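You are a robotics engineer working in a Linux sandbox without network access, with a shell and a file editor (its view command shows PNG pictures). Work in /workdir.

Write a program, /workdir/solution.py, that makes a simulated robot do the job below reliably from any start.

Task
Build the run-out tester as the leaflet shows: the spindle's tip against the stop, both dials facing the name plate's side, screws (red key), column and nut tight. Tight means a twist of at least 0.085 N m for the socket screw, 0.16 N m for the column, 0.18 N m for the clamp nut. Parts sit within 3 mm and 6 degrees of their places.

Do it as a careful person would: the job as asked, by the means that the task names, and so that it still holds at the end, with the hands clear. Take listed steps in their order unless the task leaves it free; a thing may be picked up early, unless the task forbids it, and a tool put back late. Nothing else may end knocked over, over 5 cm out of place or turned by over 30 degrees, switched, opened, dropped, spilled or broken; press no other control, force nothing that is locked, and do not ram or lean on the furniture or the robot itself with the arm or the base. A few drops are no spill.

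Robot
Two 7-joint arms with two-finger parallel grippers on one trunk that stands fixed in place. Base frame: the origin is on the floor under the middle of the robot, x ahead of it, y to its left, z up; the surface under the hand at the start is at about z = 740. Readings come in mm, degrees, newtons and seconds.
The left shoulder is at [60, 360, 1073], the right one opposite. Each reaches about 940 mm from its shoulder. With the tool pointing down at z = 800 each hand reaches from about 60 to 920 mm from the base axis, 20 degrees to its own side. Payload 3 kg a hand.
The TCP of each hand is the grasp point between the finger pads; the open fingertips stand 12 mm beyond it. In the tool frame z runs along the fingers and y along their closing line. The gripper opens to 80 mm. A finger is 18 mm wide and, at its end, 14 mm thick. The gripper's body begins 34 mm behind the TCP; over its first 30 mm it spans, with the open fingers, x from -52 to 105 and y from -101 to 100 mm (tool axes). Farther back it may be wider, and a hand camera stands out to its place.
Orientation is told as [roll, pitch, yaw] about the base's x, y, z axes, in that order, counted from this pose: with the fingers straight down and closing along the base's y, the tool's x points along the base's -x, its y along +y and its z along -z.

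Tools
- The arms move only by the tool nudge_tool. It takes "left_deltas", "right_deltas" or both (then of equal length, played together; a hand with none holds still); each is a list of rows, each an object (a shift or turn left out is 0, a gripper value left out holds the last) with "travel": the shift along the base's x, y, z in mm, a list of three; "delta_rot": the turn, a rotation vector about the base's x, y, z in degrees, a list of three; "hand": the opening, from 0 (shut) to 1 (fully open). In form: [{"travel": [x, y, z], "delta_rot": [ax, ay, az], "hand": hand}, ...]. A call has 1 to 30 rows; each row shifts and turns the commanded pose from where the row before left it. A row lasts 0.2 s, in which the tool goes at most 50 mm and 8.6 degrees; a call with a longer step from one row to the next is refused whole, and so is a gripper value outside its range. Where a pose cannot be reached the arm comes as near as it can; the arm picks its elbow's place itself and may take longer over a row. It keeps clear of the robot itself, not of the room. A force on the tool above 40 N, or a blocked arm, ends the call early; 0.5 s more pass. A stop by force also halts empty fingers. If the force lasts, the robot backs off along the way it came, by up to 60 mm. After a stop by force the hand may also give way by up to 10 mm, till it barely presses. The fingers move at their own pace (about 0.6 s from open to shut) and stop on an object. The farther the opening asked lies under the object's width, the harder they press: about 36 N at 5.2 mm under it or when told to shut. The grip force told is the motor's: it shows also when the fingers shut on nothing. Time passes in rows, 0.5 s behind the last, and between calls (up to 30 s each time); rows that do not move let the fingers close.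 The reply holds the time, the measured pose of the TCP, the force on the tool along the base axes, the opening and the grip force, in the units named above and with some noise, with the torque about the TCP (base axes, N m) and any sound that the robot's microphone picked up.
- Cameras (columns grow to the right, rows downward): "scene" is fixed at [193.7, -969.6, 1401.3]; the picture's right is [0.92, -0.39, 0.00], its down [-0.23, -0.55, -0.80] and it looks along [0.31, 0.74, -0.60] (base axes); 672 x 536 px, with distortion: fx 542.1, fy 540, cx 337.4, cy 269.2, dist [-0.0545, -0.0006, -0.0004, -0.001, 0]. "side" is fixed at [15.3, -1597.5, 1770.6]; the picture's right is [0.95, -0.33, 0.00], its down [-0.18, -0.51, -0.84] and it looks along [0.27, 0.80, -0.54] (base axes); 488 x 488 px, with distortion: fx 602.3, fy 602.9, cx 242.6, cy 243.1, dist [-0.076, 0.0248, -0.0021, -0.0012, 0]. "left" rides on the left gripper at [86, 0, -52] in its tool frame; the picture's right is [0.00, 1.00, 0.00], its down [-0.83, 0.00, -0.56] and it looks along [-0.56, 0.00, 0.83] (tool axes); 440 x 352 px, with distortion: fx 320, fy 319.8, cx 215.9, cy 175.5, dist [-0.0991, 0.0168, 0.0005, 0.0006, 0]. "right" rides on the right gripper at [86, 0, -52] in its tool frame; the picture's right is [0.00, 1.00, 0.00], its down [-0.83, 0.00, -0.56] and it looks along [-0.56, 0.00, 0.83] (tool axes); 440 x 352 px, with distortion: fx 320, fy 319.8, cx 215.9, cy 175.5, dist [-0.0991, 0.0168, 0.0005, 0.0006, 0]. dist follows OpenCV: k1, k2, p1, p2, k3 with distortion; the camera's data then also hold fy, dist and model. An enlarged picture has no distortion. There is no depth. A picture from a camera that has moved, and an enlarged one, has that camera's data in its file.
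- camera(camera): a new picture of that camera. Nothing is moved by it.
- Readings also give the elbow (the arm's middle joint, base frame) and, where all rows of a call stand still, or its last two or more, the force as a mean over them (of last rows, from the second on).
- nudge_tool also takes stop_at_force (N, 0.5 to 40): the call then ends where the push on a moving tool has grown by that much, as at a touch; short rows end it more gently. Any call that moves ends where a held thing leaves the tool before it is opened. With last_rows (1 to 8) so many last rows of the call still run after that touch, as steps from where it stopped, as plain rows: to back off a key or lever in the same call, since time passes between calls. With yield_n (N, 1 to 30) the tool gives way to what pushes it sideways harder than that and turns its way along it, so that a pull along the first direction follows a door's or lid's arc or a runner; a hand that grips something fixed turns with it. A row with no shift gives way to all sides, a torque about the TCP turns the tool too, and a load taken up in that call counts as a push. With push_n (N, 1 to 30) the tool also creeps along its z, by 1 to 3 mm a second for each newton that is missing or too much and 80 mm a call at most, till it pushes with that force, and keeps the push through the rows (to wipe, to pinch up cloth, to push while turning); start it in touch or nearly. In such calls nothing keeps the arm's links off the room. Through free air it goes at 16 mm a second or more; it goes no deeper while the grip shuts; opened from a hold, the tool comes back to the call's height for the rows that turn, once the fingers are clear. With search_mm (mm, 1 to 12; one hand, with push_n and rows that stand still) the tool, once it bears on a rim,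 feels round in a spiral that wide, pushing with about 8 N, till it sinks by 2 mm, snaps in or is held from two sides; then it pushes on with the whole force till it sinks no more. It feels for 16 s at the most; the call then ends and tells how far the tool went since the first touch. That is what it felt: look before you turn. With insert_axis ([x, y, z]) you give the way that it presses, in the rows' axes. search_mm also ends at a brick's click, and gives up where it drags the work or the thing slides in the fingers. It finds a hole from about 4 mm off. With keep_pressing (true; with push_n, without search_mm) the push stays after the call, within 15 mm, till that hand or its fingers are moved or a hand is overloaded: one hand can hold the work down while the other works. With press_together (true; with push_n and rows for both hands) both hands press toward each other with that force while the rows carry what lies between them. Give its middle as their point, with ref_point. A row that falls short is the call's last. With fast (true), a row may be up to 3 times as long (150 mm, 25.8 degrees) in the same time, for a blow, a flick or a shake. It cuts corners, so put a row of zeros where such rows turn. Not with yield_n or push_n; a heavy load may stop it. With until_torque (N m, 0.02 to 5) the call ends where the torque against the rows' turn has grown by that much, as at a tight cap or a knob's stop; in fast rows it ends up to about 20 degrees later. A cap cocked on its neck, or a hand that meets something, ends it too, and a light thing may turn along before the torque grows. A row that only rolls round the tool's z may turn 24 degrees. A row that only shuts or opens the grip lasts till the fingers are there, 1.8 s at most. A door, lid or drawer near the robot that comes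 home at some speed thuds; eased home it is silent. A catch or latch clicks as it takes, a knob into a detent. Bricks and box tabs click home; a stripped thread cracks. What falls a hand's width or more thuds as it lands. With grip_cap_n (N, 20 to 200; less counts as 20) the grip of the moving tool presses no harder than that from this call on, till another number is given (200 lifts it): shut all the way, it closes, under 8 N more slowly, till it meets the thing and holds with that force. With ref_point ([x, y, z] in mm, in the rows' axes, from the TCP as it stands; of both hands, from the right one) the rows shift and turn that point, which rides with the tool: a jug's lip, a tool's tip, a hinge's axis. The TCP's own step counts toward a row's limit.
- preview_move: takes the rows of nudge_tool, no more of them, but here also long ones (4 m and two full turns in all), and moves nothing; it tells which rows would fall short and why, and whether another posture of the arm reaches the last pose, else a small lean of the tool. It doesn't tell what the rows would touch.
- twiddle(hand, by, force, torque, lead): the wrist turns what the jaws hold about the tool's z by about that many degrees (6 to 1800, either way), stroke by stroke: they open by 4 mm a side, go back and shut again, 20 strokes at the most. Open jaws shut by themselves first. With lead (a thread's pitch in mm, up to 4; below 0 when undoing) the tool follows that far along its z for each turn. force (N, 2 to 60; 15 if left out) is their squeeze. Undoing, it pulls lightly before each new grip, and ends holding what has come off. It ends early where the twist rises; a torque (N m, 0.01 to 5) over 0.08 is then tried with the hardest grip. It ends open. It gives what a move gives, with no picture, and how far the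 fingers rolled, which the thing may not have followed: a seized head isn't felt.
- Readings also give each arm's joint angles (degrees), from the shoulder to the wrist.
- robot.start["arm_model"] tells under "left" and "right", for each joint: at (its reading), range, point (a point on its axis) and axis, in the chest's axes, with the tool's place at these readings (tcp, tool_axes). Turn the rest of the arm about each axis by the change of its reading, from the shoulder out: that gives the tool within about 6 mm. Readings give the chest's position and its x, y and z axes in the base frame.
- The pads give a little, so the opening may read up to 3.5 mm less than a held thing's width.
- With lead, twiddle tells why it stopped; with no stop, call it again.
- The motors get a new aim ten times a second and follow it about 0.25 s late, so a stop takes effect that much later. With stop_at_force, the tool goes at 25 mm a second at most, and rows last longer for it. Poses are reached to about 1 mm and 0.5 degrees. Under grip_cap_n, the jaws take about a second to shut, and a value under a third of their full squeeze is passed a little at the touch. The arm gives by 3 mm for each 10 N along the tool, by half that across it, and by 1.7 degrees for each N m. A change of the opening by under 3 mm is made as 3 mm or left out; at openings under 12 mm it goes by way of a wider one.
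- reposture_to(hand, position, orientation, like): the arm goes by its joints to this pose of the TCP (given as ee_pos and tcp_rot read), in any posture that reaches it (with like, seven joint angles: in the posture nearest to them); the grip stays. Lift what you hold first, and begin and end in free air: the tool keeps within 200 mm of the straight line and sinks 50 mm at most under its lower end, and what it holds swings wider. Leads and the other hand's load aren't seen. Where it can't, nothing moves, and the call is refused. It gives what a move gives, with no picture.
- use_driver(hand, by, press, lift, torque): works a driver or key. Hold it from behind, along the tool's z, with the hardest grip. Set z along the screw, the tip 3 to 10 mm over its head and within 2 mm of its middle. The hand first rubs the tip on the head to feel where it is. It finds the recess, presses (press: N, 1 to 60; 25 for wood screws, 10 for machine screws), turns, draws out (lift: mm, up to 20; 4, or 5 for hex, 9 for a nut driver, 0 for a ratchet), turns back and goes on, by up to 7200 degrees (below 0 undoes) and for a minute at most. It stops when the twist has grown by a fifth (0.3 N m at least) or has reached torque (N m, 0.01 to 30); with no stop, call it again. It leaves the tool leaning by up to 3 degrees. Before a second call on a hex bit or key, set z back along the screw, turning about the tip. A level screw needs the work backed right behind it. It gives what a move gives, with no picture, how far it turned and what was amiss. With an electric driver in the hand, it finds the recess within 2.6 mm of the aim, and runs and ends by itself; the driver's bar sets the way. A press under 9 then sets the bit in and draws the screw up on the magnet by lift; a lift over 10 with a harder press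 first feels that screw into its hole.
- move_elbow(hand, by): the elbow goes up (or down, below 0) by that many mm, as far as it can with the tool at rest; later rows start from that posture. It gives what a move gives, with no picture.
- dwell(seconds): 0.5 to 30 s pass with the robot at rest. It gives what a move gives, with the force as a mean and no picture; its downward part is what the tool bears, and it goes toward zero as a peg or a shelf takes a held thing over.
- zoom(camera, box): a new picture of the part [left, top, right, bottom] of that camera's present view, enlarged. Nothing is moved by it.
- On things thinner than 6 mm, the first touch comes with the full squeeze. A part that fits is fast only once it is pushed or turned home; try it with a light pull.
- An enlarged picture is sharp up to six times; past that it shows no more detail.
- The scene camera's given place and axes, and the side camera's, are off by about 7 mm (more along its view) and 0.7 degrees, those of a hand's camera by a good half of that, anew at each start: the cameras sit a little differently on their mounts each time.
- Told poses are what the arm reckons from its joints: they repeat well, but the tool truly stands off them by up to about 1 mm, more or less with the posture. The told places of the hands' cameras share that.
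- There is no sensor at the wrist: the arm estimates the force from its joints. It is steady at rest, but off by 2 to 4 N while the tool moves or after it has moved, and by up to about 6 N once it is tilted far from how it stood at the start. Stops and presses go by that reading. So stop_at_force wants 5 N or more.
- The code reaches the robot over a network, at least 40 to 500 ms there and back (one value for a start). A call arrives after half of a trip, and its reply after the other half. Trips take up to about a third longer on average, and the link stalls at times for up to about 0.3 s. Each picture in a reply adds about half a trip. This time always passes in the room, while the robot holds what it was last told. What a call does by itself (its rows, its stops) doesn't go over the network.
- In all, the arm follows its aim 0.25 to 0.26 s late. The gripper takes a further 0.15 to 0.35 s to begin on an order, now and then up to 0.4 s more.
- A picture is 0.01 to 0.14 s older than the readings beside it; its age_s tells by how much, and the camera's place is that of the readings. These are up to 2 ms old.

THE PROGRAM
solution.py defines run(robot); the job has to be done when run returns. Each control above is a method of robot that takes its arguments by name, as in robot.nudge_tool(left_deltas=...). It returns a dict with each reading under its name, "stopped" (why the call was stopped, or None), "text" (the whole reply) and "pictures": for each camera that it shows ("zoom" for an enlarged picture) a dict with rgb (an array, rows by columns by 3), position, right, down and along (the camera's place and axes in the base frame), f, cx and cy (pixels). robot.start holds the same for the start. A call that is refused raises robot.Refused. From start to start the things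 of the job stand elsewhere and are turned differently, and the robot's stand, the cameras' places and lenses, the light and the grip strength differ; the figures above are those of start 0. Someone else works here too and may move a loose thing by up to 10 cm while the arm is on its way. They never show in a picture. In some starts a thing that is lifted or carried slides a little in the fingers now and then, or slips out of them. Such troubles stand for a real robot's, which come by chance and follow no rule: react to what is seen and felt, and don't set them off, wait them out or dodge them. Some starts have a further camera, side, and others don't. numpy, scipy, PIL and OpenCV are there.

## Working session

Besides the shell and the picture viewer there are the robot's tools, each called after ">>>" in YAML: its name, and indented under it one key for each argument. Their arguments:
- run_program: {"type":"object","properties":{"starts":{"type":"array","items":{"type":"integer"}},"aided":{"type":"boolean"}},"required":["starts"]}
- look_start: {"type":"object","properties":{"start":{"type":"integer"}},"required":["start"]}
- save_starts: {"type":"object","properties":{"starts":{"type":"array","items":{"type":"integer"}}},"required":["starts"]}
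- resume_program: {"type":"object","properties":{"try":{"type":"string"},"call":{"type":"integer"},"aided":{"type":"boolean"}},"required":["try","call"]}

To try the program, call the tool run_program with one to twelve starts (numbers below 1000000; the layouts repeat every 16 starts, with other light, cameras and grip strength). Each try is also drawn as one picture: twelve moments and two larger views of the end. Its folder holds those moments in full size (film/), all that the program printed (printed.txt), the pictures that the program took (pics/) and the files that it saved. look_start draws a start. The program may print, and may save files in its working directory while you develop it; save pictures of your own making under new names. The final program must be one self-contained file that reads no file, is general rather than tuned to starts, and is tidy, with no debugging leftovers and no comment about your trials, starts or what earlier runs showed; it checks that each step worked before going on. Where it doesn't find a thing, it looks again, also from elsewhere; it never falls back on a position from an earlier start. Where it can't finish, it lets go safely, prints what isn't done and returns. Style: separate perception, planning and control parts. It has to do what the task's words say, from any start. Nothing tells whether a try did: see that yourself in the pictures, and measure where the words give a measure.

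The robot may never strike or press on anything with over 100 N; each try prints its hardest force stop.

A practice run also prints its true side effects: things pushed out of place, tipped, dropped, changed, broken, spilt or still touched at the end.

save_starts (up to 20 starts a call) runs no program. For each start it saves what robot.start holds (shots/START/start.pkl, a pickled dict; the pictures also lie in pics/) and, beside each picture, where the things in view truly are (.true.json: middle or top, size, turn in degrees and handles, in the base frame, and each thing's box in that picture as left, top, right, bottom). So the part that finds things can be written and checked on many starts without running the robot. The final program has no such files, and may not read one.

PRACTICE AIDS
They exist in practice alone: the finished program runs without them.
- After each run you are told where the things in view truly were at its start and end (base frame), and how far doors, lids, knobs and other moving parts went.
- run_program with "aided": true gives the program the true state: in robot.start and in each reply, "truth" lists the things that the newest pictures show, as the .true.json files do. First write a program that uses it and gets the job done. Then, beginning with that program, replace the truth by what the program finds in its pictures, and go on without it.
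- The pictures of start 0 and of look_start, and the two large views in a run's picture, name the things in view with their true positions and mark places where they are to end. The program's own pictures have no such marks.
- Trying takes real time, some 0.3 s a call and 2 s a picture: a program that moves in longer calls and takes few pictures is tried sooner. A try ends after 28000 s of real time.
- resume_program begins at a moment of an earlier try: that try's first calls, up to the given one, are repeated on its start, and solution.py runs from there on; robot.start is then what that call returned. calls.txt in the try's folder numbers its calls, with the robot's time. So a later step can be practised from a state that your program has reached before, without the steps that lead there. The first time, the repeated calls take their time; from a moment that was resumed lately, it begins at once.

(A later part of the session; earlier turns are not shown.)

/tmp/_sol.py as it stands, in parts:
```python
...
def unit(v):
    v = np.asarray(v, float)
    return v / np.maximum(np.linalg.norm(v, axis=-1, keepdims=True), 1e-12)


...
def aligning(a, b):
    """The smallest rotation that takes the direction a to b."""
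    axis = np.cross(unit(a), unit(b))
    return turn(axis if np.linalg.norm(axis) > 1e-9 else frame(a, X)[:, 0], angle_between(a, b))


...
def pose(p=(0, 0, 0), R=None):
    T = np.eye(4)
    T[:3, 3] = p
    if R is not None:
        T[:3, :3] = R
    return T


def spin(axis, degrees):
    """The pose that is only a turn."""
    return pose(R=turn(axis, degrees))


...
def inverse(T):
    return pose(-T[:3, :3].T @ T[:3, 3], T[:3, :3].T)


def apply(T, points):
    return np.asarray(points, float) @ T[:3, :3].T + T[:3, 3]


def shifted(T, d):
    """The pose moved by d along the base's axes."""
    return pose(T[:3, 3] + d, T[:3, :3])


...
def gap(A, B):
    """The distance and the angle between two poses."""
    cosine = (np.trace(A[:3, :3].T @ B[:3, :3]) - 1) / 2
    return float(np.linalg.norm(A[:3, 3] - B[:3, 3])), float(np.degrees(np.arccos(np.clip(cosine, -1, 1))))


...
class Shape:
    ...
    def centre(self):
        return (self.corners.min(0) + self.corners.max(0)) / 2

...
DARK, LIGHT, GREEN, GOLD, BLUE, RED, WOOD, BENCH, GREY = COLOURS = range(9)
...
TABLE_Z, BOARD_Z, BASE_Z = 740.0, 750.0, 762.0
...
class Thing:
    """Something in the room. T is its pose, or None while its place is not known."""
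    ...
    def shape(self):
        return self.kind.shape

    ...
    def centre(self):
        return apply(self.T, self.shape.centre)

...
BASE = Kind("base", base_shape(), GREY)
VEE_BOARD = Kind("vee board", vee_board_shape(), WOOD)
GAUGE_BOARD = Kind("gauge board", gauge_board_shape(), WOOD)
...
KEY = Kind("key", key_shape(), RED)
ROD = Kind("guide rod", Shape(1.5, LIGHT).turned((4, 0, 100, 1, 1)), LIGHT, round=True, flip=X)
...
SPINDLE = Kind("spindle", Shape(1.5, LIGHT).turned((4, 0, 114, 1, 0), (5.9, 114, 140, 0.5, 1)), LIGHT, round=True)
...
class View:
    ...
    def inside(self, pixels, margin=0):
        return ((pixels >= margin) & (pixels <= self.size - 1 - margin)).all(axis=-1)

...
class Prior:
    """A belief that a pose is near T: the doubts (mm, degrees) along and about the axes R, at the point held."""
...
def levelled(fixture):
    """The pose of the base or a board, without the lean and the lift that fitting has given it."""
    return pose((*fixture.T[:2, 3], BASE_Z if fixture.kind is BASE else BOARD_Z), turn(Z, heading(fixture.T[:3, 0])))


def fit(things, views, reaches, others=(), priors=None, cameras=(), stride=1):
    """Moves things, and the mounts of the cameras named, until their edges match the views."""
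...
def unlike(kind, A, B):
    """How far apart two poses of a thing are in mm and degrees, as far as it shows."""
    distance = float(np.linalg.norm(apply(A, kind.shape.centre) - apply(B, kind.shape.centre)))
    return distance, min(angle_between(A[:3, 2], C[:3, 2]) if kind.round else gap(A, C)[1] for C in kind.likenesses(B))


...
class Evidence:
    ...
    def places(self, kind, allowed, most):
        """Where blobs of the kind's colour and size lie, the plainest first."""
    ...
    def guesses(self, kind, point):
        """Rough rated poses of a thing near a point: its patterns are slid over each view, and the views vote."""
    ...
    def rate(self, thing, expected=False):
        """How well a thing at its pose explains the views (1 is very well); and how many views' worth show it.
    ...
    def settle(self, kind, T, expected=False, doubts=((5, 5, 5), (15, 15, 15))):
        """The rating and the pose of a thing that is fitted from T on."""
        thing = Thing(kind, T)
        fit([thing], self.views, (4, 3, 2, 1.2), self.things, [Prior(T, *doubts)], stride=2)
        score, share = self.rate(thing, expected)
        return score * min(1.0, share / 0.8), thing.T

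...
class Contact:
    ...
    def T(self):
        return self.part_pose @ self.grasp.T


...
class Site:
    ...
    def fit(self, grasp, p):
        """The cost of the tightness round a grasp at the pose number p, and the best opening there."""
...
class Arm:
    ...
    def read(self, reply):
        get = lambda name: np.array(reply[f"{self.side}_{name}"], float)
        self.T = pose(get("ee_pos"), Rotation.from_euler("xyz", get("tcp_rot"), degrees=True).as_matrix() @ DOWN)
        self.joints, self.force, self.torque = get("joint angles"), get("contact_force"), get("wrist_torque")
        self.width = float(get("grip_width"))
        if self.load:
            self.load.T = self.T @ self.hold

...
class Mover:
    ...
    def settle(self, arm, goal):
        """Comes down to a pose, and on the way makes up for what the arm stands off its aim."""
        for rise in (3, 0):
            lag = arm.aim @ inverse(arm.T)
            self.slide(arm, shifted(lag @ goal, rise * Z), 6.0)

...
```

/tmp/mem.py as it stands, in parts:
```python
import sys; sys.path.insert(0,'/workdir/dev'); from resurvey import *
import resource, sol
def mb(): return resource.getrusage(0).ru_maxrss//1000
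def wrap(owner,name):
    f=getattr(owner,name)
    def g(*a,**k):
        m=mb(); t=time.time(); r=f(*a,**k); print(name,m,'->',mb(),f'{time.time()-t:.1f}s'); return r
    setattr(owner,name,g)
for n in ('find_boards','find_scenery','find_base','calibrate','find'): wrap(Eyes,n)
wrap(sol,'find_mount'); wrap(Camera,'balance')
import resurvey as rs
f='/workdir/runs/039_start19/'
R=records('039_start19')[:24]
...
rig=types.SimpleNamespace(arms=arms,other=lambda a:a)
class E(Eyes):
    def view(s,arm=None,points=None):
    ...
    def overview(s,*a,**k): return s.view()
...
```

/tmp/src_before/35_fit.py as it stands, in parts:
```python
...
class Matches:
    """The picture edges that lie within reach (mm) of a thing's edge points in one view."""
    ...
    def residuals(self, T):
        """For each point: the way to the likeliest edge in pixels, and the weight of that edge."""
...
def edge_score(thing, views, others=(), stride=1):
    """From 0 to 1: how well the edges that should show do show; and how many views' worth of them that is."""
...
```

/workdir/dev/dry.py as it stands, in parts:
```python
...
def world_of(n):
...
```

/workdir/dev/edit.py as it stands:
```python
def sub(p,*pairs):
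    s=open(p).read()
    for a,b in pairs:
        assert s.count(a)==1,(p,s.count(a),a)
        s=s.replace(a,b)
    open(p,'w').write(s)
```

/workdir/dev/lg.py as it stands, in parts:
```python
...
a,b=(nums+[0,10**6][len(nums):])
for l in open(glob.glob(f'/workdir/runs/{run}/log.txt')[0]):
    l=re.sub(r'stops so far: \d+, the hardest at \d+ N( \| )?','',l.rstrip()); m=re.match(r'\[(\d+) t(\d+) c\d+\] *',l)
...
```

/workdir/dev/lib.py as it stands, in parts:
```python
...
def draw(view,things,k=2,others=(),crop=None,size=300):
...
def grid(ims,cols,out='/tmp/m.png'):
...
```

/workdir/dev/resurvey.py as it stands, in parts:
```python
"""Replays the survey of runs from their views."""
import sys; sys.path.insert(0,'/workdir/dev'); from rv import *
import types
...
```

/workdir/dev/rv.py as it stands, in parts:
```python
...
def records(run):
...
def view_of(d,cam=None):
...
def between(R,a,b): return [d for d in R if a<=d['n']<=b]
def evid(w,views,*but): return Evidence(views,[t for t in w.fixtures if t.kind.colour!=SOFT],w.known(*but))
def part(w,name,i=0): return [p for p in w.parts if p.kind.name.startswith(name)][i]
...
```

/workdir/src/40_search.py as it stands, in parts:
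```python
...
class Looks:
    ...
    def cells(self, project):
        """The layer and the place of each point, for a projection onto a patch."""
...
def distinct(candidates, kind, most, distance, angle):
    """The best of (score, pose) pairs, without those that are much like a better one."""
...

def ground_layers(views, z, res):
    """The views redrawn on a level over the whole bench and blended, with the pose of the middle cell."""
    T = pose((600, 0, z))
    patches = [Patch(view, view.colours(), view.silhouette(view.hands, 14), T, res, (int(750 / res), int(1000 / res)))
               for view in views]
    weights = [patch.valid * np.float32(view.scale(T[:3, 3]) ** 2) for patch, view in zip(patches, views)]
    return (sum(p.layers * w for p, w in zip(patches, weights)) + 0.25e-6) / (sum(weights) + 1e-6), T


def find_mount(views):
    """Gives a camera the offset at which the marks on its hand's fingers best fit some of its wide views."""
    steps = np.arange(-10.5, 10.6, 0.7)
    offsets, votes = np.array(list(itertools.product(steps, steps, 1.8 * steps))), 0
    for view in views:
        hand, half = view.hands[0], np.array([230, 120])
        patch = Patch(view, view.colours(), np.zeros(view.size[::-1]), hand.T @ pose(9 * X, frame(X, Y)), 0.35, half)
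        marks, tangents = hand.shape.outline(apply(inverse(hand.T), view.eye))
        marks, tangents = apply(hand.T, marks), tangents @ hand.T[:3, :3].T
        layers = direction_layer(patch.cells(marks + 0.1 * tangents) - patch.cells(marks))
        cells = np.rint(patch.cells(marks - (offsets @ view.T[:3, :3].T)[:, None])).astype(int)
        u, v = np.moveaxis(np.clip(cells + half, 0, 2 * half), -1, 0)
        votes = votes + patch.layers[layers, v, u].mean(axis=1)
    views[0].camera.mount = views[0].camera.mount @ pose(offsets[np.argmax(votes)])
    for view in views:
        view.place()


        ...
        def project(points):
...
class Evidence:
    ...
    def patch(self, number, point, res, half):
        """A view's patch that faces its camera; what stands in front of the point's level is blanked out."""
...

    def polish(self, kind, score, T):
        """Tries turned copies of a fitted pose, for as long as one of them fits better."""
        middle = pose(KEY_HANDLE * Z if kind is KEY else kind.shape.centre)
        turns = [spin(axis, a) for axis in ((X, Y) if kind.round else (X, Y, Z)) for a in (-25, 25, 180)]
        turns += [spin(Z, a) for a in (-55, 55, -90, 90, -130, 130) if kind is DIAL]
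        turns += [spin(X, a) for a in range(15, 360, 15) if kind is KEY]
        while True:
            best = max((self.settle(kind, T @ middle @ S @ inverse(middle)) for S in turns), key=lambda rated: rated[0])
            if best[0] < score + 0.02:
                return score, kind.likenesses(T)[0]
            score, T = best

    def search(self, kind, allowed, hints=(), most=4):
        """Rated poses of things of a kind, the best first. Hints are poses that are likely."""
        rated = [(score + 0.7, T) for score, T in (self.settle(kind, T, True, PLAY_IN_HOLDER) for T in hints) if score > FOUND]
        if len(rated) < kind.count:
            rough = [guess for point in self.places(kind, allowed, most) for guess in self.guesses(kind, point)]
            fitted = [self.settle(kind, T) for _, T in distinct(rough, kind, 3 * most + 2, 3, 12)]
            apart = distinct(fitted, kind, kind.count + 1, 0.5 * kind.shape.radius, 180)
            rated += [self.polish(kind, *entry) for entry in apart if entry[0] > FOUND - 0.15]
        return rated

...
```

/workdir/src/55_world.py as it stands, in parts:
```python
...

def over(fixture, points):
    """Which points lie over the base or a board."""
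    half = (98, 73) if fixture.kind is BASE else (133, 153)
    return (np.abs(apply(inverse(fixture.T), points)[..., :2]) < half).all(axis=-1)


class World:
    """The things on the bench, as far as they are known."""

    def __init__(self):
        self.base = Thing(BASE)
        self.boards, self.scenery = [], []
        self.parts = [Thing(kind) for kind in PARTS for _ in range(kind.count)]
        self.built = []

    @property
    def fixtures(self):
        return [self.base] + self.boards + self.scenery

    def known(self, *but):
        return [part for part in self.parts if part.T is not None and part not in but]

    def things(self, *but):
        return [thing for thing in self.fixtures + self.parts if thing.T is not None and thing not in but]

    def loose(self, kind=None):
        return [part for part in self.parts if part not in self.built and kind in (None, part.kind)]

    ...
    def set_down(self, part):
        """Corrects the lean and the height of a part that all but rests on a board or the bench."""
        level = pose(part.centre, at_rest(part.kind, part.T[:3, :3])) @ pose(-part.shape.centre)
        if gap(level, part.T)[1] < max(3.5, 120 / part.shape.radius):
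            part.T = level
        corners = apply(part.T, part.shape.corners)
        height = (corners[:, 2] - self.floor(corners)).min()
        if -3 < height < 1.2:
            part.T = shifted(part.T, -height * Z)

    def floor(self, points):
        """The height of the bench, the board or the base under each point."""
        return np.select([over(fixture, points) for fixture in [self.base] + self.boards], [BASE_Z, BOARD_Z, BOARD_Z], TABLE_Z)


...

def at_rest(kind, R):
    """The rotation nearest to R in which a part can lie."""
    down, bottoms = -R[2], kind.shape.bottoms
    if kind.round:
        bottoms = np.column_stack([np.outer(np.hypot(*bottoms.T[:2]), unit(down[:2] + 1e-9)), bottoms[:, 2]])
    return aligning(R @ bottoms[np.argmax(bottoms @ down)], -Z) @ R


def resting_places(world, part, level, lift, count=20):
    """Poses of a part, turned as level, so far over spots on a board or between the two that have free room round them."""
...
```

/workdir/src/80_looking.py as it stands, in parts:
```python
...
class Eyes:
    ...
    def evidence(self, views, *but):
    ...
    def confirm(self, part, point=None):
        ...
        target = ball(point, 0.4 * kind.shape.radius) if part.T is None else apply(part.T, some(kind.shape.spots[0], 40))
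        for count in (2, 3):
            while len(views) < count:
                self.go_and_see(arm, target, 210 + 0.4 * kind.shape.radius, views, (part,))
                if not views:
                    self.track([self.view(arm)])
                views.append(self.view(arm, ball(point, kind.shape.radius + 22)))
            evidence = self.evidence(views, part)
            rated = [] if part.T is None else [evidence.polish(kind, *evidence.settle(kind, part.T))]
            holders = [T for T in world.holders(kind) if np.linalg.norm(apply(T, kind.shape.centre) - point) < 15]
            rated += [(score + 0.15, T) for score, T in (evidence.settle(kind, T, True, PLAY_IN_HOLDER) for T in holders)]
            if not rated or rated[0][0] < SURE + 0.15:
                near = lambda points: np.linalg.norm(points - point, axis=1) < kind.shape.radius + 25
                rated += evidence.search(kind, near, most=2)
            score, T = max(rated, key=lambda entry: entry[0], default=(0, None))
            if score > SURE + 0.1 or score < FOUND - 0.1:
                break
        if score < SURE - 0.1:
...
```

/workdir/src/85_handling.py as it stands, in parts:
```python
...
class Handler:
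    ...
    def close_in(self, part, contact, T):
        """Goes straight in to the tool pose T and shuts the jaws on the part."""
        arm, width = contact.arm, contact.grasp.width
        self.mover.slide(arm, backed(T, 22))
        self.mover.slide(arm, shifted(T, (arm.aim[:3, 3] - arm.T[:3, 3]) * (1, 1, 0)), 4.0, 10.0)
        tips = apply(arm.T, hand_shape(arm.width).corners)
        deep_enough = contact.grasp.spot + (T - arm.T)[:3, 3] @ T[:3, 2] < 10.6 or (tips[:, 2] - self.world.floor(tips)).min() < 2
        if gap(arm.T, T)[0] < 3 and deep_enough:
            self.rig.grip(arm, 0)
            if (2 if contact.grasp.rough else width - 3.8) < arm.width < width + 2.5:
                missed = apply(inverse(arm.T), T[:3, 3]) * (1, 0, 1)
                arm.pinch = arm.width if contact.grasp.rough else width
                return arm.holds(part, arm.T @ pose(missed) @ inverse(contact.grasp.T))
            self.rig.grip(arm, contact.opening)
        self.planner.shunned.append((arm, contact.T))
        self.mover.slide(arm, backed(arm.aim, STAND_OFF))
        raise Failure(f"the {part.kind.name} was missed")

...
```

```bash
cd /workdir && python - <<'EOF'
import sys; sys.path.insert(0,'dev')
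from edit import sub
sub('src/40_search.py',('''    offsets, votes = np.array(list(itertools.product(steps, steps, 1.8 * steps))), 0
''','''    offsets = np.array(list(itertools.product(steps, steps, 1.8 * steps)))
    votes = np.zeros(len(offsets))
'''),('''        cells = np.rint(patch.cells(marks - (offsets @ view.T[:3, :3].T)[:, None])).astype(int)
        u, v = np.moveaxis(np.clip(cells + half, 0, 2 * half), -1, 0)
        votes = votes + patch.layers[layers, v, u].mean(axis=1)
''','''        shifts = offsets @ view.T[:3, :3].T
        for mark, layer in zip(marks, layers):
            u, v = np.clip(np.rint(patch.cells(mark - shifts)).astype(int) + half, 0, 2 * half).T
            votes += patch.layers[layer, v, u]
'''))
EOF
python /tmp/mem.py; python dev/lg.py 039_start21 59 135 . x170 | grep -v "refit" | head -30; python dev/rv.py 039_start21:60:70:raw 039_start17:394:402:guide
```

```text
116
balance 118 -> 119 0.0s
find_mount 119 -> 170 2.2s
balance 170 -> 170 0.0s
find_mount 170 -> 174 2.2s
find_boards 174 -> 241 2.0s
find_scenery 241 -> 241 0.7s
find_base 241 -> 241 0.5s
calibrate 241 -> 241 5.9s
find 241 -> 515 7.2s
find 515 -> 515 15.5s
515
59 dwell r 0 {'seconds': 2.0} F [-1.9, 1.2, 0.4] Tz 0.2 w 80.0 z 1263.4 yaw 115 ::
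59 DROPPED guide rod [422. 18. 873.]
64 confirm guide rod False 0.59 None [422.1, 17.6, 758.0] z[-0.01, 0.0, 1.0] yaw-93
78 confirm guide rod False 0.42 None [268.0, -91.9, 762.0] z[0.36, -0.88, 0.31] yaw46
84 confirm guide rod False 0.42 [269. 77. 758.] False
92 confirm guide rod True 0.37 [ 336. -114. 758.] [265.8, -114.8, 744.0] z[0.0, 1.0, 0.0] yaw-0
98 confirm guide rod False 0.37 [273. 135. 758.] False
104 sweep [0.0147, 0.0166, 0.0008]
109 confirm guide rod False 0.37 [477. 299. 758.] False
115 confirm guide rod False 0.37 [403. -41. 758.] False
123 confirm guide rod True 0.41 [329. 101. 758.] [265.8, 51.2, 744.0] z[-0.0, 1.0, 0.0] yaw0
130 sweep [0.0025, 0.0018, 0.0008]
135 RESULT guide rod base 172s False [([422.0, 18.0, 807.0], 0)]
135 TOO LONG
135 === cycle screw base
```

View /tmp/m.png

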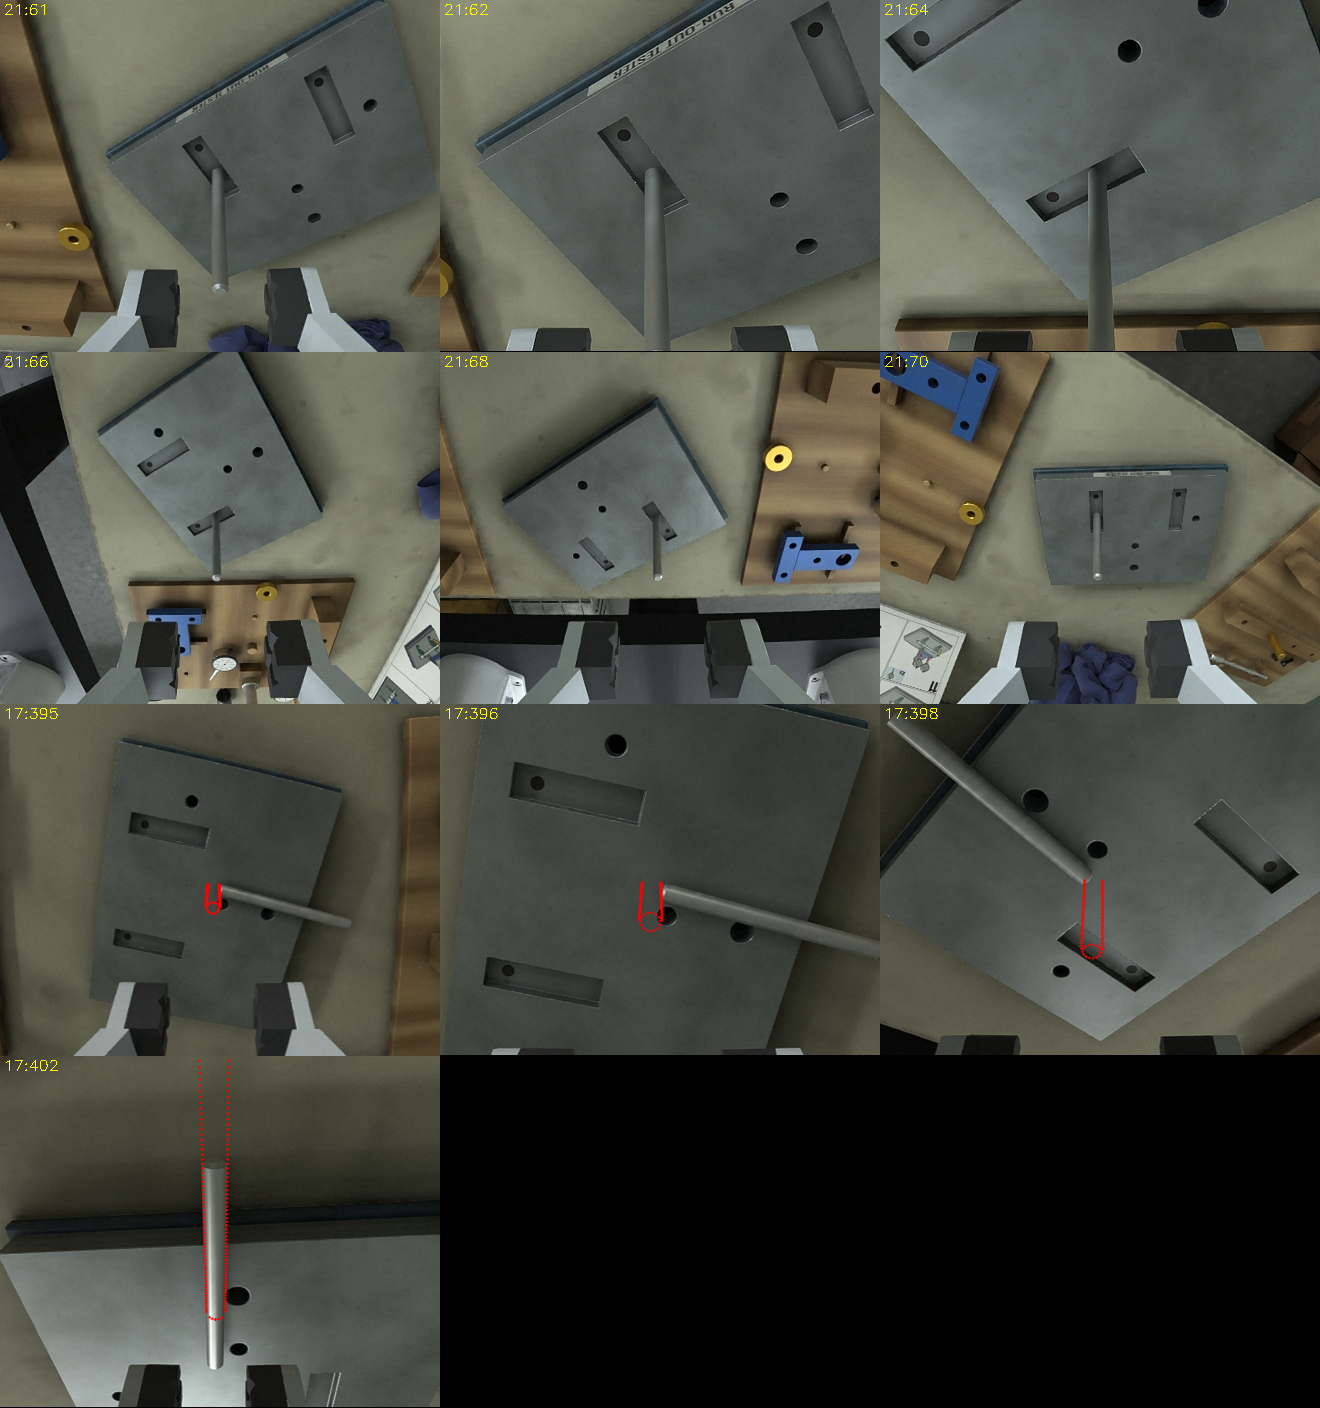

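```bash
cd /workdir && python dev/lg.py 039_start23 321 385 . x170 | grep -v "refit" | head -30; python dev/lg.py 039_start16 439 521 . x150 | grep -v "refit" | head -30; python dev/rv.py 039_start23:322:332:spindle 039_start16:472:478:raw
```

```text
321 dwell r 0 {'seconds': 2.0} F [-3.3, 1.1, -0.2] Tz -0.07 w 61.0 z 1263.7 yaw -65 ::
321 DROPPED spindle [587. 27. 813.]
326 confirm spindle False 0.43 None [587.2, 27.2, 758.0] z[1.0, -0.05, 0.03] yaw87
339 confirm spindle False 0.41 None [420.3, 92.3, 746.5] z[0.0, -1.0, 0.02] yaw1
344 confirm spindle False 0.41 [402. 101. 758.] False
352 confirm spindle False 0.41 [ 498. -126. 758.] False
359 confirm spindle False 0.41 [414. 9. 758.] False
366 sweep [0.0093, 0.03, 0.0028]
373 confirm spindle True 0.46 [640. 24. 758.] [588.4, 27.7, 767.2] z[1.0, -0.06, 0.02] yaw-96
373 RESULT spindle base 110s ('0.46', '[588.4, 27.7, 767.2] z[1.0, -0.06, 0.02] yaw-96') [([589.0, 28.0, 767.0], 89)]
373 === cycle spindle far
373 aside spindle 1.3 l w8 o20 lean1 c0.0 G[7.0, -3.0, 76.0] | l w8 o20 lean1 c0.1 G[7.0, -3.0, 76.0]
377 sight 0.41 [-0.6 0.5 0.1] 0.4
380 gripped w 7.0 missed [-0.1 0.3 0.4] F [-0.1 -0.1 1. ]
381 l 2 {} F [-0.4, -0.4, 0.9] Tz -0.09 w 0.0 z 795.9 yaw 177 :: stopped in row 2 : the held thing left the tool;
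382 dwell r 0 {'seconds': 1.0} F [-1.4, 1.6, 0.0] Tz -0.11 w 61.0 z 1264.0 yaw 89 ::
382 SETBACK the spindle has slipped out
382 === cycle washer base
439 dwell r 0 {'seconds': 2.0} F [-1.0, -1.9, -0.6] Tz 0.04 w 51.3 z 800.4 yaw 0 ::
439 DROPPED clamp nut [ 457. -557. 795.]
445 confirm clamp nut False 0.57 None [420.2, -299.5, 758.0] z[0.02, -0.0, 1.0] yaw34
456 confirm clamp nut False 0.57 [441. -79. 758.] False
461 confirm clamp nut False 0.57 [413. -79. 758.] False
466 confirm clamp nut False 0.57 [ 407. -168. 758.] False
472 sweep [0.0257, 0.0185, 0.0226]
477 confirm clamp nut False 0.57 [ 485. -533. 758.] False
482 confirm clamp nut False 0.57 [ 649. -588. 758.] False
487 confirm clamp nut False 0.57 [ 496. -297. 758.] False
494 sweep [0.0382, 0.0278, 0.002]
499 confirm clamp nut False 0.57 [552. 174. 758.] False
504 confirm clamp nut False 0.57 [656. 182. 758.] False
509 confirm clamp nut False 0.57 [321. 677. 758.] False
521 confirm clamp nut True 0.69 None [459.8, -562.9, 772.5] z[0.0, -0.0, 1.0] yaw107
521 RESULT clamp nut far 137s ('0.69', '[459.8, -562.9, 772.5] z[0.0, -0.0, 1.0] yaw107') [([460.0, -563.0, 771.0], 6)]
521 end MB 1431 grip 32.9 base [394.1, -118.8, 762.3] z[0.0, -0.0, 1.0] yaw90
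```

View /tmp/m.png

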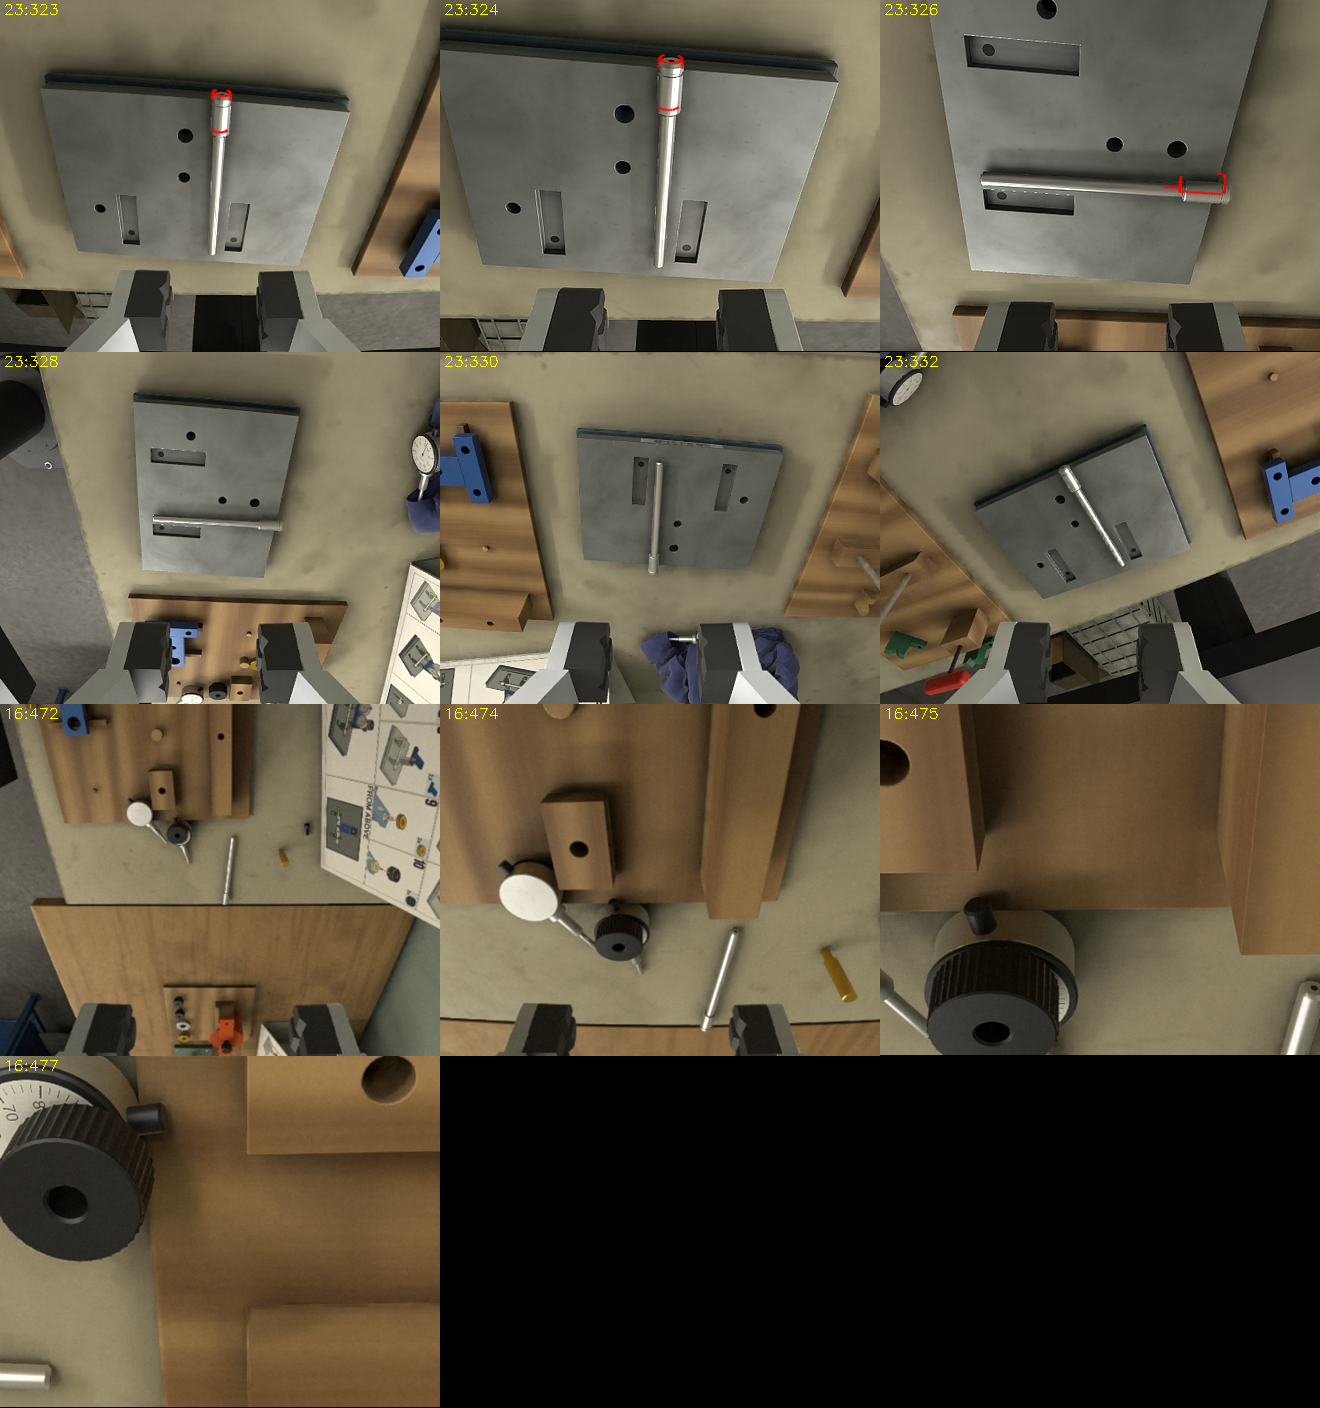

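```bash
cd /workdir && cat > /tmp/t.py <<'EOF'
import sys; sys.path.insert(0,'/workdir/dev'); from rv import *
R=records('039_start23'); Tt=part(world_of(between(R,374,380)[0]),'spindle').T
ims=[]
for a,b in ((324,326),(328,332)):
    ds=between(R,a,b); w=world_of(ds[-1]); p=part(w,'spindle'); vs=[view_of(d) for d in ds]; e=evid(w,vs,p)
    ims+=[(255*np.dstack([c[...,LIGHT]]*3)).astype(np.uint8) for c in e.colours]
    th=Thing(SPINDLE,Tt); print('true',e.rate(th),e.rate(th,True),edge_score(th,vs,e.things),e.settle(SPINDLE,Tt)[0])
    for v in vs:
        m=Matches(v,th,1.0,e.things); print('  ',m.count,round(m.share,2),m.residuals(Tt)[1].mean().round(2))
    pts=e.places(SPINDLE,lambda q:np.linalg.norm(q-th.centre,axis=1)<120,4); print('places',np.round(pts),th.centre.round())
    for pt in pts[:3]:
        for s,T in e.guesses(SPINDLE,pt)[:4]:
            s2,T2=e.settle(SPINDLE,T); print('   ',round(float(s),2),np.round(unlike(SPINDLE,T,Tt)),'->',round(s2,2),np.round(unlike(SPINDLE,T2,Tt)))
ims.append(draw(vs[0],[th],1))
grid(ims,3)
EOF
python /tmp/t.py; sed -n 1,121p src/35_fit.py
```

```text
true (np.float64(0.196151975827201), np.float64(2.0)) (np.float64(0.17882000261374445), np.float64(2.0)) (np.float64(0.2966527593885611), np.float64(2.0)) 0.4604925167224275
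   213 1.0 0.35
   222 1.0 0.2
places [[642.  20. 758.]
 [533.  26. 758.]
 [647. -48. 758.]
 [516. 109. 758.]] [588.  28. 767.]
    0.31 [  6. 167.] -> -0.37 [  3. 171.]
    0.31 [ 6. 13.] -> 0.09 [3. 4.]
    0.26 [ 15. 172.] -> -0.27 [ 14. 173.]
    0.25 [ 12. 176.] -> -0.15 [ 10. 177.]
    0.32 [  8. 174.] -> -0.3 [  6. 174.]
    0.32 [ 12. 175.] -> -0.24 [  7. 171.]
    0.31 [12.  5.] -> 0.09 [4. 1.]
    0.31 [8. 5.] -> 0.14 [5. 2.]
    -0.13 [73. 97.] -> -0.31 [73. 98.]
    -0.16 [76. 83.] -> -0.38 [76. 84.]
    -0.17 [75. 93.] -> -0.03 [74. 91.]
    -0.17 [113.  56.] -> -0.09 [112.  53.]
true (np.float64(0.48292791364929616), np.float64(3.0)) (np.float64(0.4453936864154833), np.float64(3.0)) (np.float64(0.4028095302836048), np.float64(3.0)) 0.42086810251434753
   219 1.0 0.38
   231 1.0 0.4
   214 1.0 0.42
places [[645.  23. 758.]
 [540.  28. 758.]
 [505. -36. 758.]
 [640. -51. 758.]] [588.  28. 767.]
    0.29 [ 8. 11.] -> -0.16 [10.  7.]
    0.29 [  8. 178.] -> 0.38 [  8. 179.]
    0.27 [ 15. 169.] -> -0.06 [ 12. 169.]
    0.23 [12. 13.] -> -0.07 [7. 7.]
    0.32 [  4. 174.] -> 0.15 [  3. 176.]
    0.31 [3. 6.] -> 0.15 [2. 4.]
    0.29 [  9. 174.] -> -0.24 [  6. 179.]
    0.25 [9. 5.] -> 0.09 [11. 10.]
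    -0.22 [122.  73.] -> -0.54 [122.  71.]
    -0.22 [118.  75.] -> -0.68 [120.  75.]
    -0.23 [90. 90.] -> 0.21 [89. 90.]
    -0.24 [111.  86.] -> -0.55 [111.  84.]
# ======================================================================================
# Perception: the fit of a thing's edges to pictures
# ======================================================================================

class Matches:
    """The picture edges that lie within reach (mm) of a thing's edge points in one view."""

    def __init__(self, view, thing, reach, others=(), stride=1):
        self.view, self.thing, T = view, thing, thing.T
        local, tangents = thing.shape.outline(apply(inverse(T), view.eye), stride)
        points = apply(T, local)
        seen = view.sees(points, others, thing)
        self.local, points, tangents = local[seen], points[seen], tangents[seen] @ T[:3, :3].T
        self.count, self.share = len(points), seen.mean() if len(seen) else 0.0
        if self.count < 4:
            return
        self.scale = view.scale(points.mean(0))
        self.reach = max(2.0, reach * self.scale)
        self.pixels = view.project(points)
        self.normals = unit(view.project(points + 0.1 * tangents) - self.pixels)[:, ::-1] * (1, -1)
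        step = max(1.0, self.reach / 8, self.scale / 4)
        steps = int(np.ceil(self.reach / step)) + 1
        strength, across = view.contrast(self.pixels, self.normals, steps, step)
        before, middle, after = strength[:, :-2], strength[:, 1:-1], strength[:, 2:]
        fine = 0.5 * (before - after) / np.minimum(before - 2 * middle + after, -1e-6)
        self.offsets = (np.arange(1 - steps, steps) + np.clip(fine, -0.5, 0.5)) * step
        self.quality = ((middle >= before) & (middle > after)) * edge_quality(middle, across[:, 1:-1])

    def residuals(self, T):
        """For each point: the way to the likeliest edge in pixels, and the weight of that edge."""
        moved = np.sum((self.view.project(apply(T, self.local)) - self.pixels) * self.normals, axis=1)
        ways = self.offsets - moved[:, None]
        weights = self.quality / (1 + (ways / (0.6 * self.reach)) ** 2) ** 2
        best = weights.argmax(axis=1)[:, None]
        return np.take_along_axis(ways, best, 1)[:, 0], np.take_along_axis(weights, best, 1)[:, 0]

    def jacobian(self, T, about):
        """How the points move along their normals with a small shift and turn about a point."""
        points = apply(T, self.local)
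        q = (points - self.view.eye) @ self.view.T[:3, :3]
        n = self.normals * self.view.f / q[:, 2:]
        g = np.column_stack([n, -np.sum(n * q[:, :2], axis=1) / q[:, 2]]) @ self.view.T[:3, :3].T
        return np.hstack([g, np.cross(points - about, g)])

    @property
    def trust(self):
        """The weight of one pixel of residual: neighbouring points err together, and so do the models."""
        return 0.25 / (0.4 ** 2 + (0.15 * self.scale) ** 2 + (0.12 * self.reach) ** 2)


@dataclass
class Prior:
    """A belief that a pose is near T: the doubts (mm, degrees) along and about the axes R, at the point held."""
    T: np.ndarray
    shift: tuple = (50, 50, 50)
    turn: tuple = (90, 90, 90)
    R: np.ndarray = field(default_factory=lambda: np.eye(3))
    held: np.ndarray = None

    def pull(self, T, pivot):
        """The stiffness, and the pull back to the belief, for a pose that turns about its own point pivot."""
        held = pivot if self.held is None else apply(inverse(self.T), self.held)
        H, lever = np.zeros((6, 6)), np.eye(6)
        H[:3, :3] = self.R / np.square(self.shift) @ self.R.T
        H[3:, 3:] = self.R / np.radians(self.turn) ** 2 @ self.R.T
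        lever[:3, 3:] = np.cross(T[:3, :3] @ (held - pivot), np.eye(3))
        back = np.concatenate([apply(self.T, held) - apply(T, held), np.radians(rotvec(self.T[:3, :3] @ T[:3, :3].T))])
        return lever.T @ H @ lever, lever.T @ H @ back


def lying_flat(T):
    return Prior(T, (50, 50, 0.4), (0.05, 0.05, 90))


def levelled(fixture):
    """The pose of the base or a board, without the lean and the lift that fitting has given it."""
    return pose((*fixture.T[:2, 3], BASE_Z if fixture.kind is BASE else BOARD_Z), turn(Z, heading(fixture.T[:3, 0])))


def fit(things, views, reaches, others=(), priors=None, cameras=(), stride=1):
    """Moves things, and the mounts of the cameras named, until their edges match the views."""
    priors = priors or [Prior(thing.T) for thing in things]
    size = 6 * (len(things) + len(cameras))
    block = lambda i: slice(6 * i, 6 * i + 6)
    for reach in reaches:
        matches = [(i, Matches(view, thing, reach, others, stride)) for i, thing in enumerate(things) for view in views]
        matches += [(None, Matches(view, view.hands[0], min(0.6 * reach + 0.1, 1.5)))
                    for view in views if view.camera in cameras]
        for _ in range(3):
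            H, g = np.zeros((size, size)), np.zeros(size)
            for i, m in matches:
                if m.count >= 4:
                    T, J = m.thing.T, np.zeros((m.count, size))
                    if i is not None:
                        J[:, block(i)] = m.jacobian(T, m.thing.centre)
                    if m.view.camera in cameras:
                        J[:, block(len(things) + cameras.index(m.view.camera))] = \
                            -m.jacobian(T, m.view.eye) @ np.kron(np.eye(2), m.view.T[:3, :3])
                    ways, weights = m.residuals(T)
                    weights = weights * m.trust * (1.0 if i is None else stride)
                    H += J.T @ (J * weights[:, None])
                    g += J.T @ (weights * ways)
            pulls = [prior.pull(thing.T, thing.shape.centre) for thing, prior in zip(things, priors)]
            pulls += [Prior(np.eye(4), (5, 5, 5), (0.5, 0.5, 0.5)).pull(camera.mount, 0 * Z) for camera in cameras]
            for i, (stiffness, pull) in enumerate(pulls):
                H[block(i), block(i)] += stiffness + np.diag([0.05] * 3 + [10.0] * 3)
                g[block(i)] += pull
            steps = np.linalg.solve(H, g).reshape(-1, 6)
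            for thing, step in zip(things, steps):
                thing.T = twisted(thing.T, step, thing.centre)
            for camera, step in zip(cameras, steps[len(things):]):
                camera.mount = camera.mount @ twisted(np.eye(4), step, 0 * Z)
            for view in views if cameras else ():
                view.place()


def edge_score(thing, views, others=(), stride=1):
    """From 0 to 1: how well the edges that should show do show; and how many views' worth of them that is."""
    matches = [m for m in (Matches(view, thing, 1.2, others, stride) for view in views) if m.count >= 4]
    shares = [m.share for m in matches]
    return sum(m.share * m.residuals(thing.T)[1].mean() for m in matches) / max(sum(shares), 1e-9), sum(shares)
```

View /tmp/m.png

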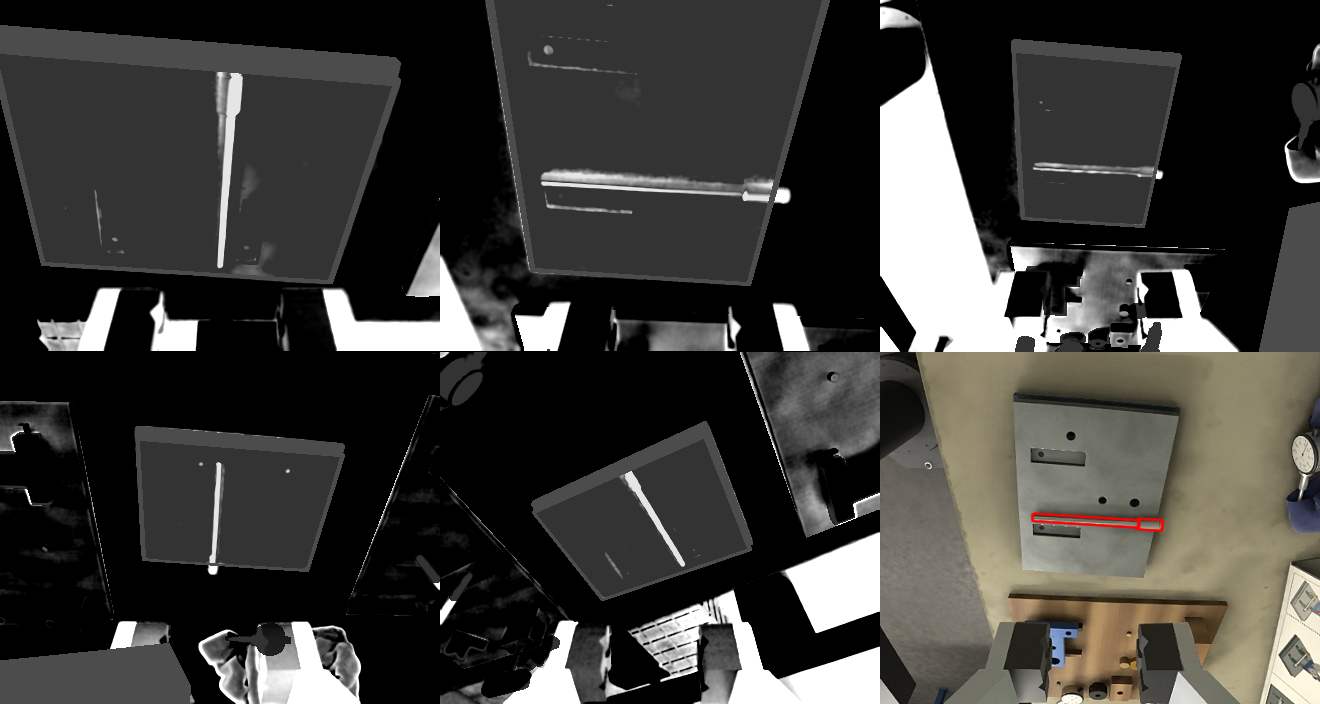

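```bash
cd /workdir && cp -r src /tmp/src_039 && python - <<'EOF'
import sys; sys.path.insert(0,'dev')
from edit import sub
# helpers shared by the search and the world
sub('src/55_world.py',('''def over(fixture, points):
    """Which points lie over the base or a board."""
    half = (98, 73) if fixture.kind is BASE else (133, 153)
    return (np.abs(apply(inverse(fixture.T), points)[..., :2]) < half).all(axis=-1)


''',''),
('''        level = pose(part.centre, at_rest(part.kind, part.T[:3, :3])) @ pose(-part.shape.centre)
        if gap(level, part.T)[1] < max(3.5, 120 / part.shape.radius):
            part.T = level
        corners = apply(part.T, part.shape.corners)
        height = (corners[:, 2] - self.floor(corners)).min()
        if -3 < height < 1.2:
            part.T = shifted(part.T, -height * Z)

    def floor(self, points):
        """The height of the bench, the board or the base under each point."""
        return np.select([over(fixture, points) for fixture in [self.base] + self.boards], [BASE_Z, BOARD_Z, BOARD_Z], TABLE_Z)
''','''        level = laid(part.kind, part.T)
        if gap(level, part.T)[1] < max(3.5, 120 / part.shape.radius):
            part.T = level
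        height = self.height(apply(part.T, part.shape.corners))
        if -3 < height < 1.2:
            part.T = shifted(part.T, -height * Z)

    def height(self, points):
        return height_over(self.fixtures, points)
'''),
('''def at_rest(kind, R):
    """The rotation nearest to R in which a part can lie."""
    down, bottoms = -R[2], kind.shape.bottoms
    if kind.round:
        bottoms = np.column_stack([np.outer(np.hypot(*bottoms.T[:2]), unit(down[:2] + 1e-9)), bottoms[:, 2]])
    return aligning(R @ bottoms[np.argmax(bottoms @ down)], -Z) @ R


''',''))
sub('src/40_search.py',('''def ground_layers(views, z, res):''','''def over(fixture, points):
    """Which points lie over the base or a board."""
    half = (98, 73) if fixture.kind is BASE else (133, 153)
    return (np.abs(apply(inverse(fixture.T), points)[..., :2]) < half).all(axis=-1)


def height_over(fixtures, points):
    """How far some points can sink till one meets the bench, the base or a board."""
    tops = [thing for thing in fixtures if thing.kind in (BASE, VEE_BOARD, GAUGE_BOARD)]
    floor = np.select([over(thing, points) for thing in tops], [levelled(thing)[2, 3] for thing in tops], TABLE_Z)
    return (points[:, 2] - floor).min()


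def at_rest(kind, R):
    """The rotation nearest to R in which a part can lie."""
    down, bottoms = -R[2], kind.shape.bottoms
    if kind.round:
        bottoms = np.column_stack([np.outer(np.hypot(*bottoms.T[:2]), unit(down[:2] + 1e-9)), bottoms[:, 2]])
    return aligning(R @ bottoms[np.argmax(bottoms @ down)], -Z) @ R


def laid(kind, T):
    """A part's pose, turned about its middle till it can lie so."""
    return pose(apply(T, kind.shape.centre), at_rest(kind, T[:3, :3])) @ pose(-kind.shape.centre)


def ground_layers(views, z, res):'''),
('''    def polish(self, kind, score, T):
        """Tries turned copies of a fitted pose, for as long as one of them fits better."""
''','''    def settle_lying(self, kind, T):
        """The same for a thing that is taken to rest on what is under it; it is then found from farther off."""
        thing = Thing(kind, laid(kind, T))
        thing.T = shifted(thing.T, -height_over(self.things, apply(thing.T, kind.shape.corners)) * Z)
        fit([thing], self.views, (8, 5, 3), self.things, [Prior(thing.T, (8, 8, 0.3), (0.4, 0.4, 15))], stride=2)
        return self.settle(kind, thing.T, doubts=((3, 3, 1.5), (3, 3, 8)))

    def polish(self, kind, score, T):
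        """Tries turned and shifted copies of a fitted pose, for as long as one of them fits better."""
'''),
('''        turns += [spin(X, a) for a in range(15, 360, 15) if kind is KEY]
''','''        turns += [spin(X, a) for a in range(15, 360, 15) if kind is KEY]
        turns += [pose(length * Z) for length in (-28, -14, -7, 7, 14, 28) if kind in (ROD, SPINDLE)]
'''),
('''            fitted = [self.settle(kind, T) for _, T in distinct(rough, kind, 3 * most + 2, 3, 12)]
''','''            fitted = [settle(kind, T) for _, T in distinct(rough, kind, 3 * most + 2, 3, 12)
                      for settle in (self.settle, self.settle_lying)]
'''))
sub('src/85_handling.py',('''(tips[:, 2] - self.world.floor(tips)).min() < 2''','''self.world.height(tips) < 2'''))
sub('src/80_looking.py',('''            rated = [] if part.T is None else [evidence.polish(kind, *evidence.settle(kind, part.T))]
''','''            rated = [] if part.T is None else [evidence.polish(kind, *evidence.settle(kind, part.T))]
'''))
EOF
grep -n "\.floor(" src/*.py | grep -v np.floor
cat > dev/t_drop.py <<'EOF'
"""Blind search on the views taken after deliberate drops."""
import sys,re,ast; sys.path.insert(0,'/workdir/dev'); from rv import *
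for s in sys.argv[1:]:
    run=f'039_start{s}'; R=records(run); L=open(f'/workdir/runs/{run}/log.txt').read().split('\n'); a=None
    for l in L:
        m=re.match(r'\[(\d+) .*?\] (DROPPED|RESULT) ([a-z ]+?) (\[|base|far)',l)
        if not m: continue
        n=int(m[1])
        if m[2]=='DROPPED': a=n; drop=np.array([float(x) for x in re.findall(r'-?\d+\.',l.split('DROPPED')[1])]); continue
        tr=[np.array(c) for c,_ in ast.literal_eval(l[l.rindex(' [([')+1:])]; c=min(tr,key=lambda c:np.linalg.norm(c-drop))
        if not 700<c[2]<790: continue
        ds=between(R,a,n); kind=KINDS[m[3]]
        groups=[[d for d in ds if not d['pic']['dist'].any()][:2]]
        wide=[d for d in ds if d['pic']['dist'].any()]
        sees=lambda d:(lambda v:v.sees(c[None].astype(float))[0] and v.inside(v.project(c),20) and np.linalg.norm(v.eye-c)<450)(view_of(d))
        groups=[g for g in groups if all(map(sees,g))]+[g for g in [[d for d in ds if not d['pic']['dist'].any() and sees(d)][-2:]] if len(g)==2 and g[0] is not groups[0][0]]+[g for g in [[d for d in wide if sees(d)][:3]] if len(g)==3]
        out=[]
        for g in groups:
            w=world_of(g[-1]); w0=world_of(ds[0]); i=min((i for i,p in enumerate(w0.parts) if p.kind is kind and p.T is not None),key=lambda i:abs(w0.parts[i].centre[2]-758)); p=w.parts[i]
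            t=time.time(); e=evid(w,[view_of(d) for d in g],p)
            r=e.search(kind,lambda q:np.linalg.norm(q-c,axis=1)<kind.shape.radius+25,most=2)
            sc,T=max(r,key=lambda x:x[0],default=(0,np.eye(4)))
            out.append(f"{'W' if g[0]['pic']['dist'].any() else 'Z'} {sc:.2f} d{min(99,np.linalg.norm(apply(T,kind.shape.centre)-c)):.0f} {time.time()-t:.0f}s")
        print(s,n,kind.name[:8],m[4],' | '.join(out),flush=True)
EOF
cat dev/par.sh; dev/par.sh dev/t_drop.py 16 17 18 19 21 23 > /tmp/new.txt 2>&1; mv src /tmp/src_new; cp -r /tmp/src_039 src; dev/par.sh dev/t_drop.py 16 17 18 19 21 23 > /tmp/old.txt 2>&1; rm -r src; mv /tmp/src_new src; paste <(sort /tmp/old.txt) <(sort /tmp/new.txt | sed 's/.*\(base\|far\)//') | column -t -s$'\t' | cut -c1-150
```

```text
#!/bin/bash
# par.sh script args...: runs half of the args on each cpu
export OMP_NUM_THREADS=1 OPENBLAS_NUM_THREADS=1
s=$1; shift; a=("$@"); h=$(( (${#a[@]}+1)/2 ))
python $s "${a[@]:0:$h}" > /tmp/o1 2>&1 &
python $s "${a[@]:$h}" > /tmp/o2 2>&1
wait; cat /tmp/o1 /tmp/o2bash: column: command not found
```

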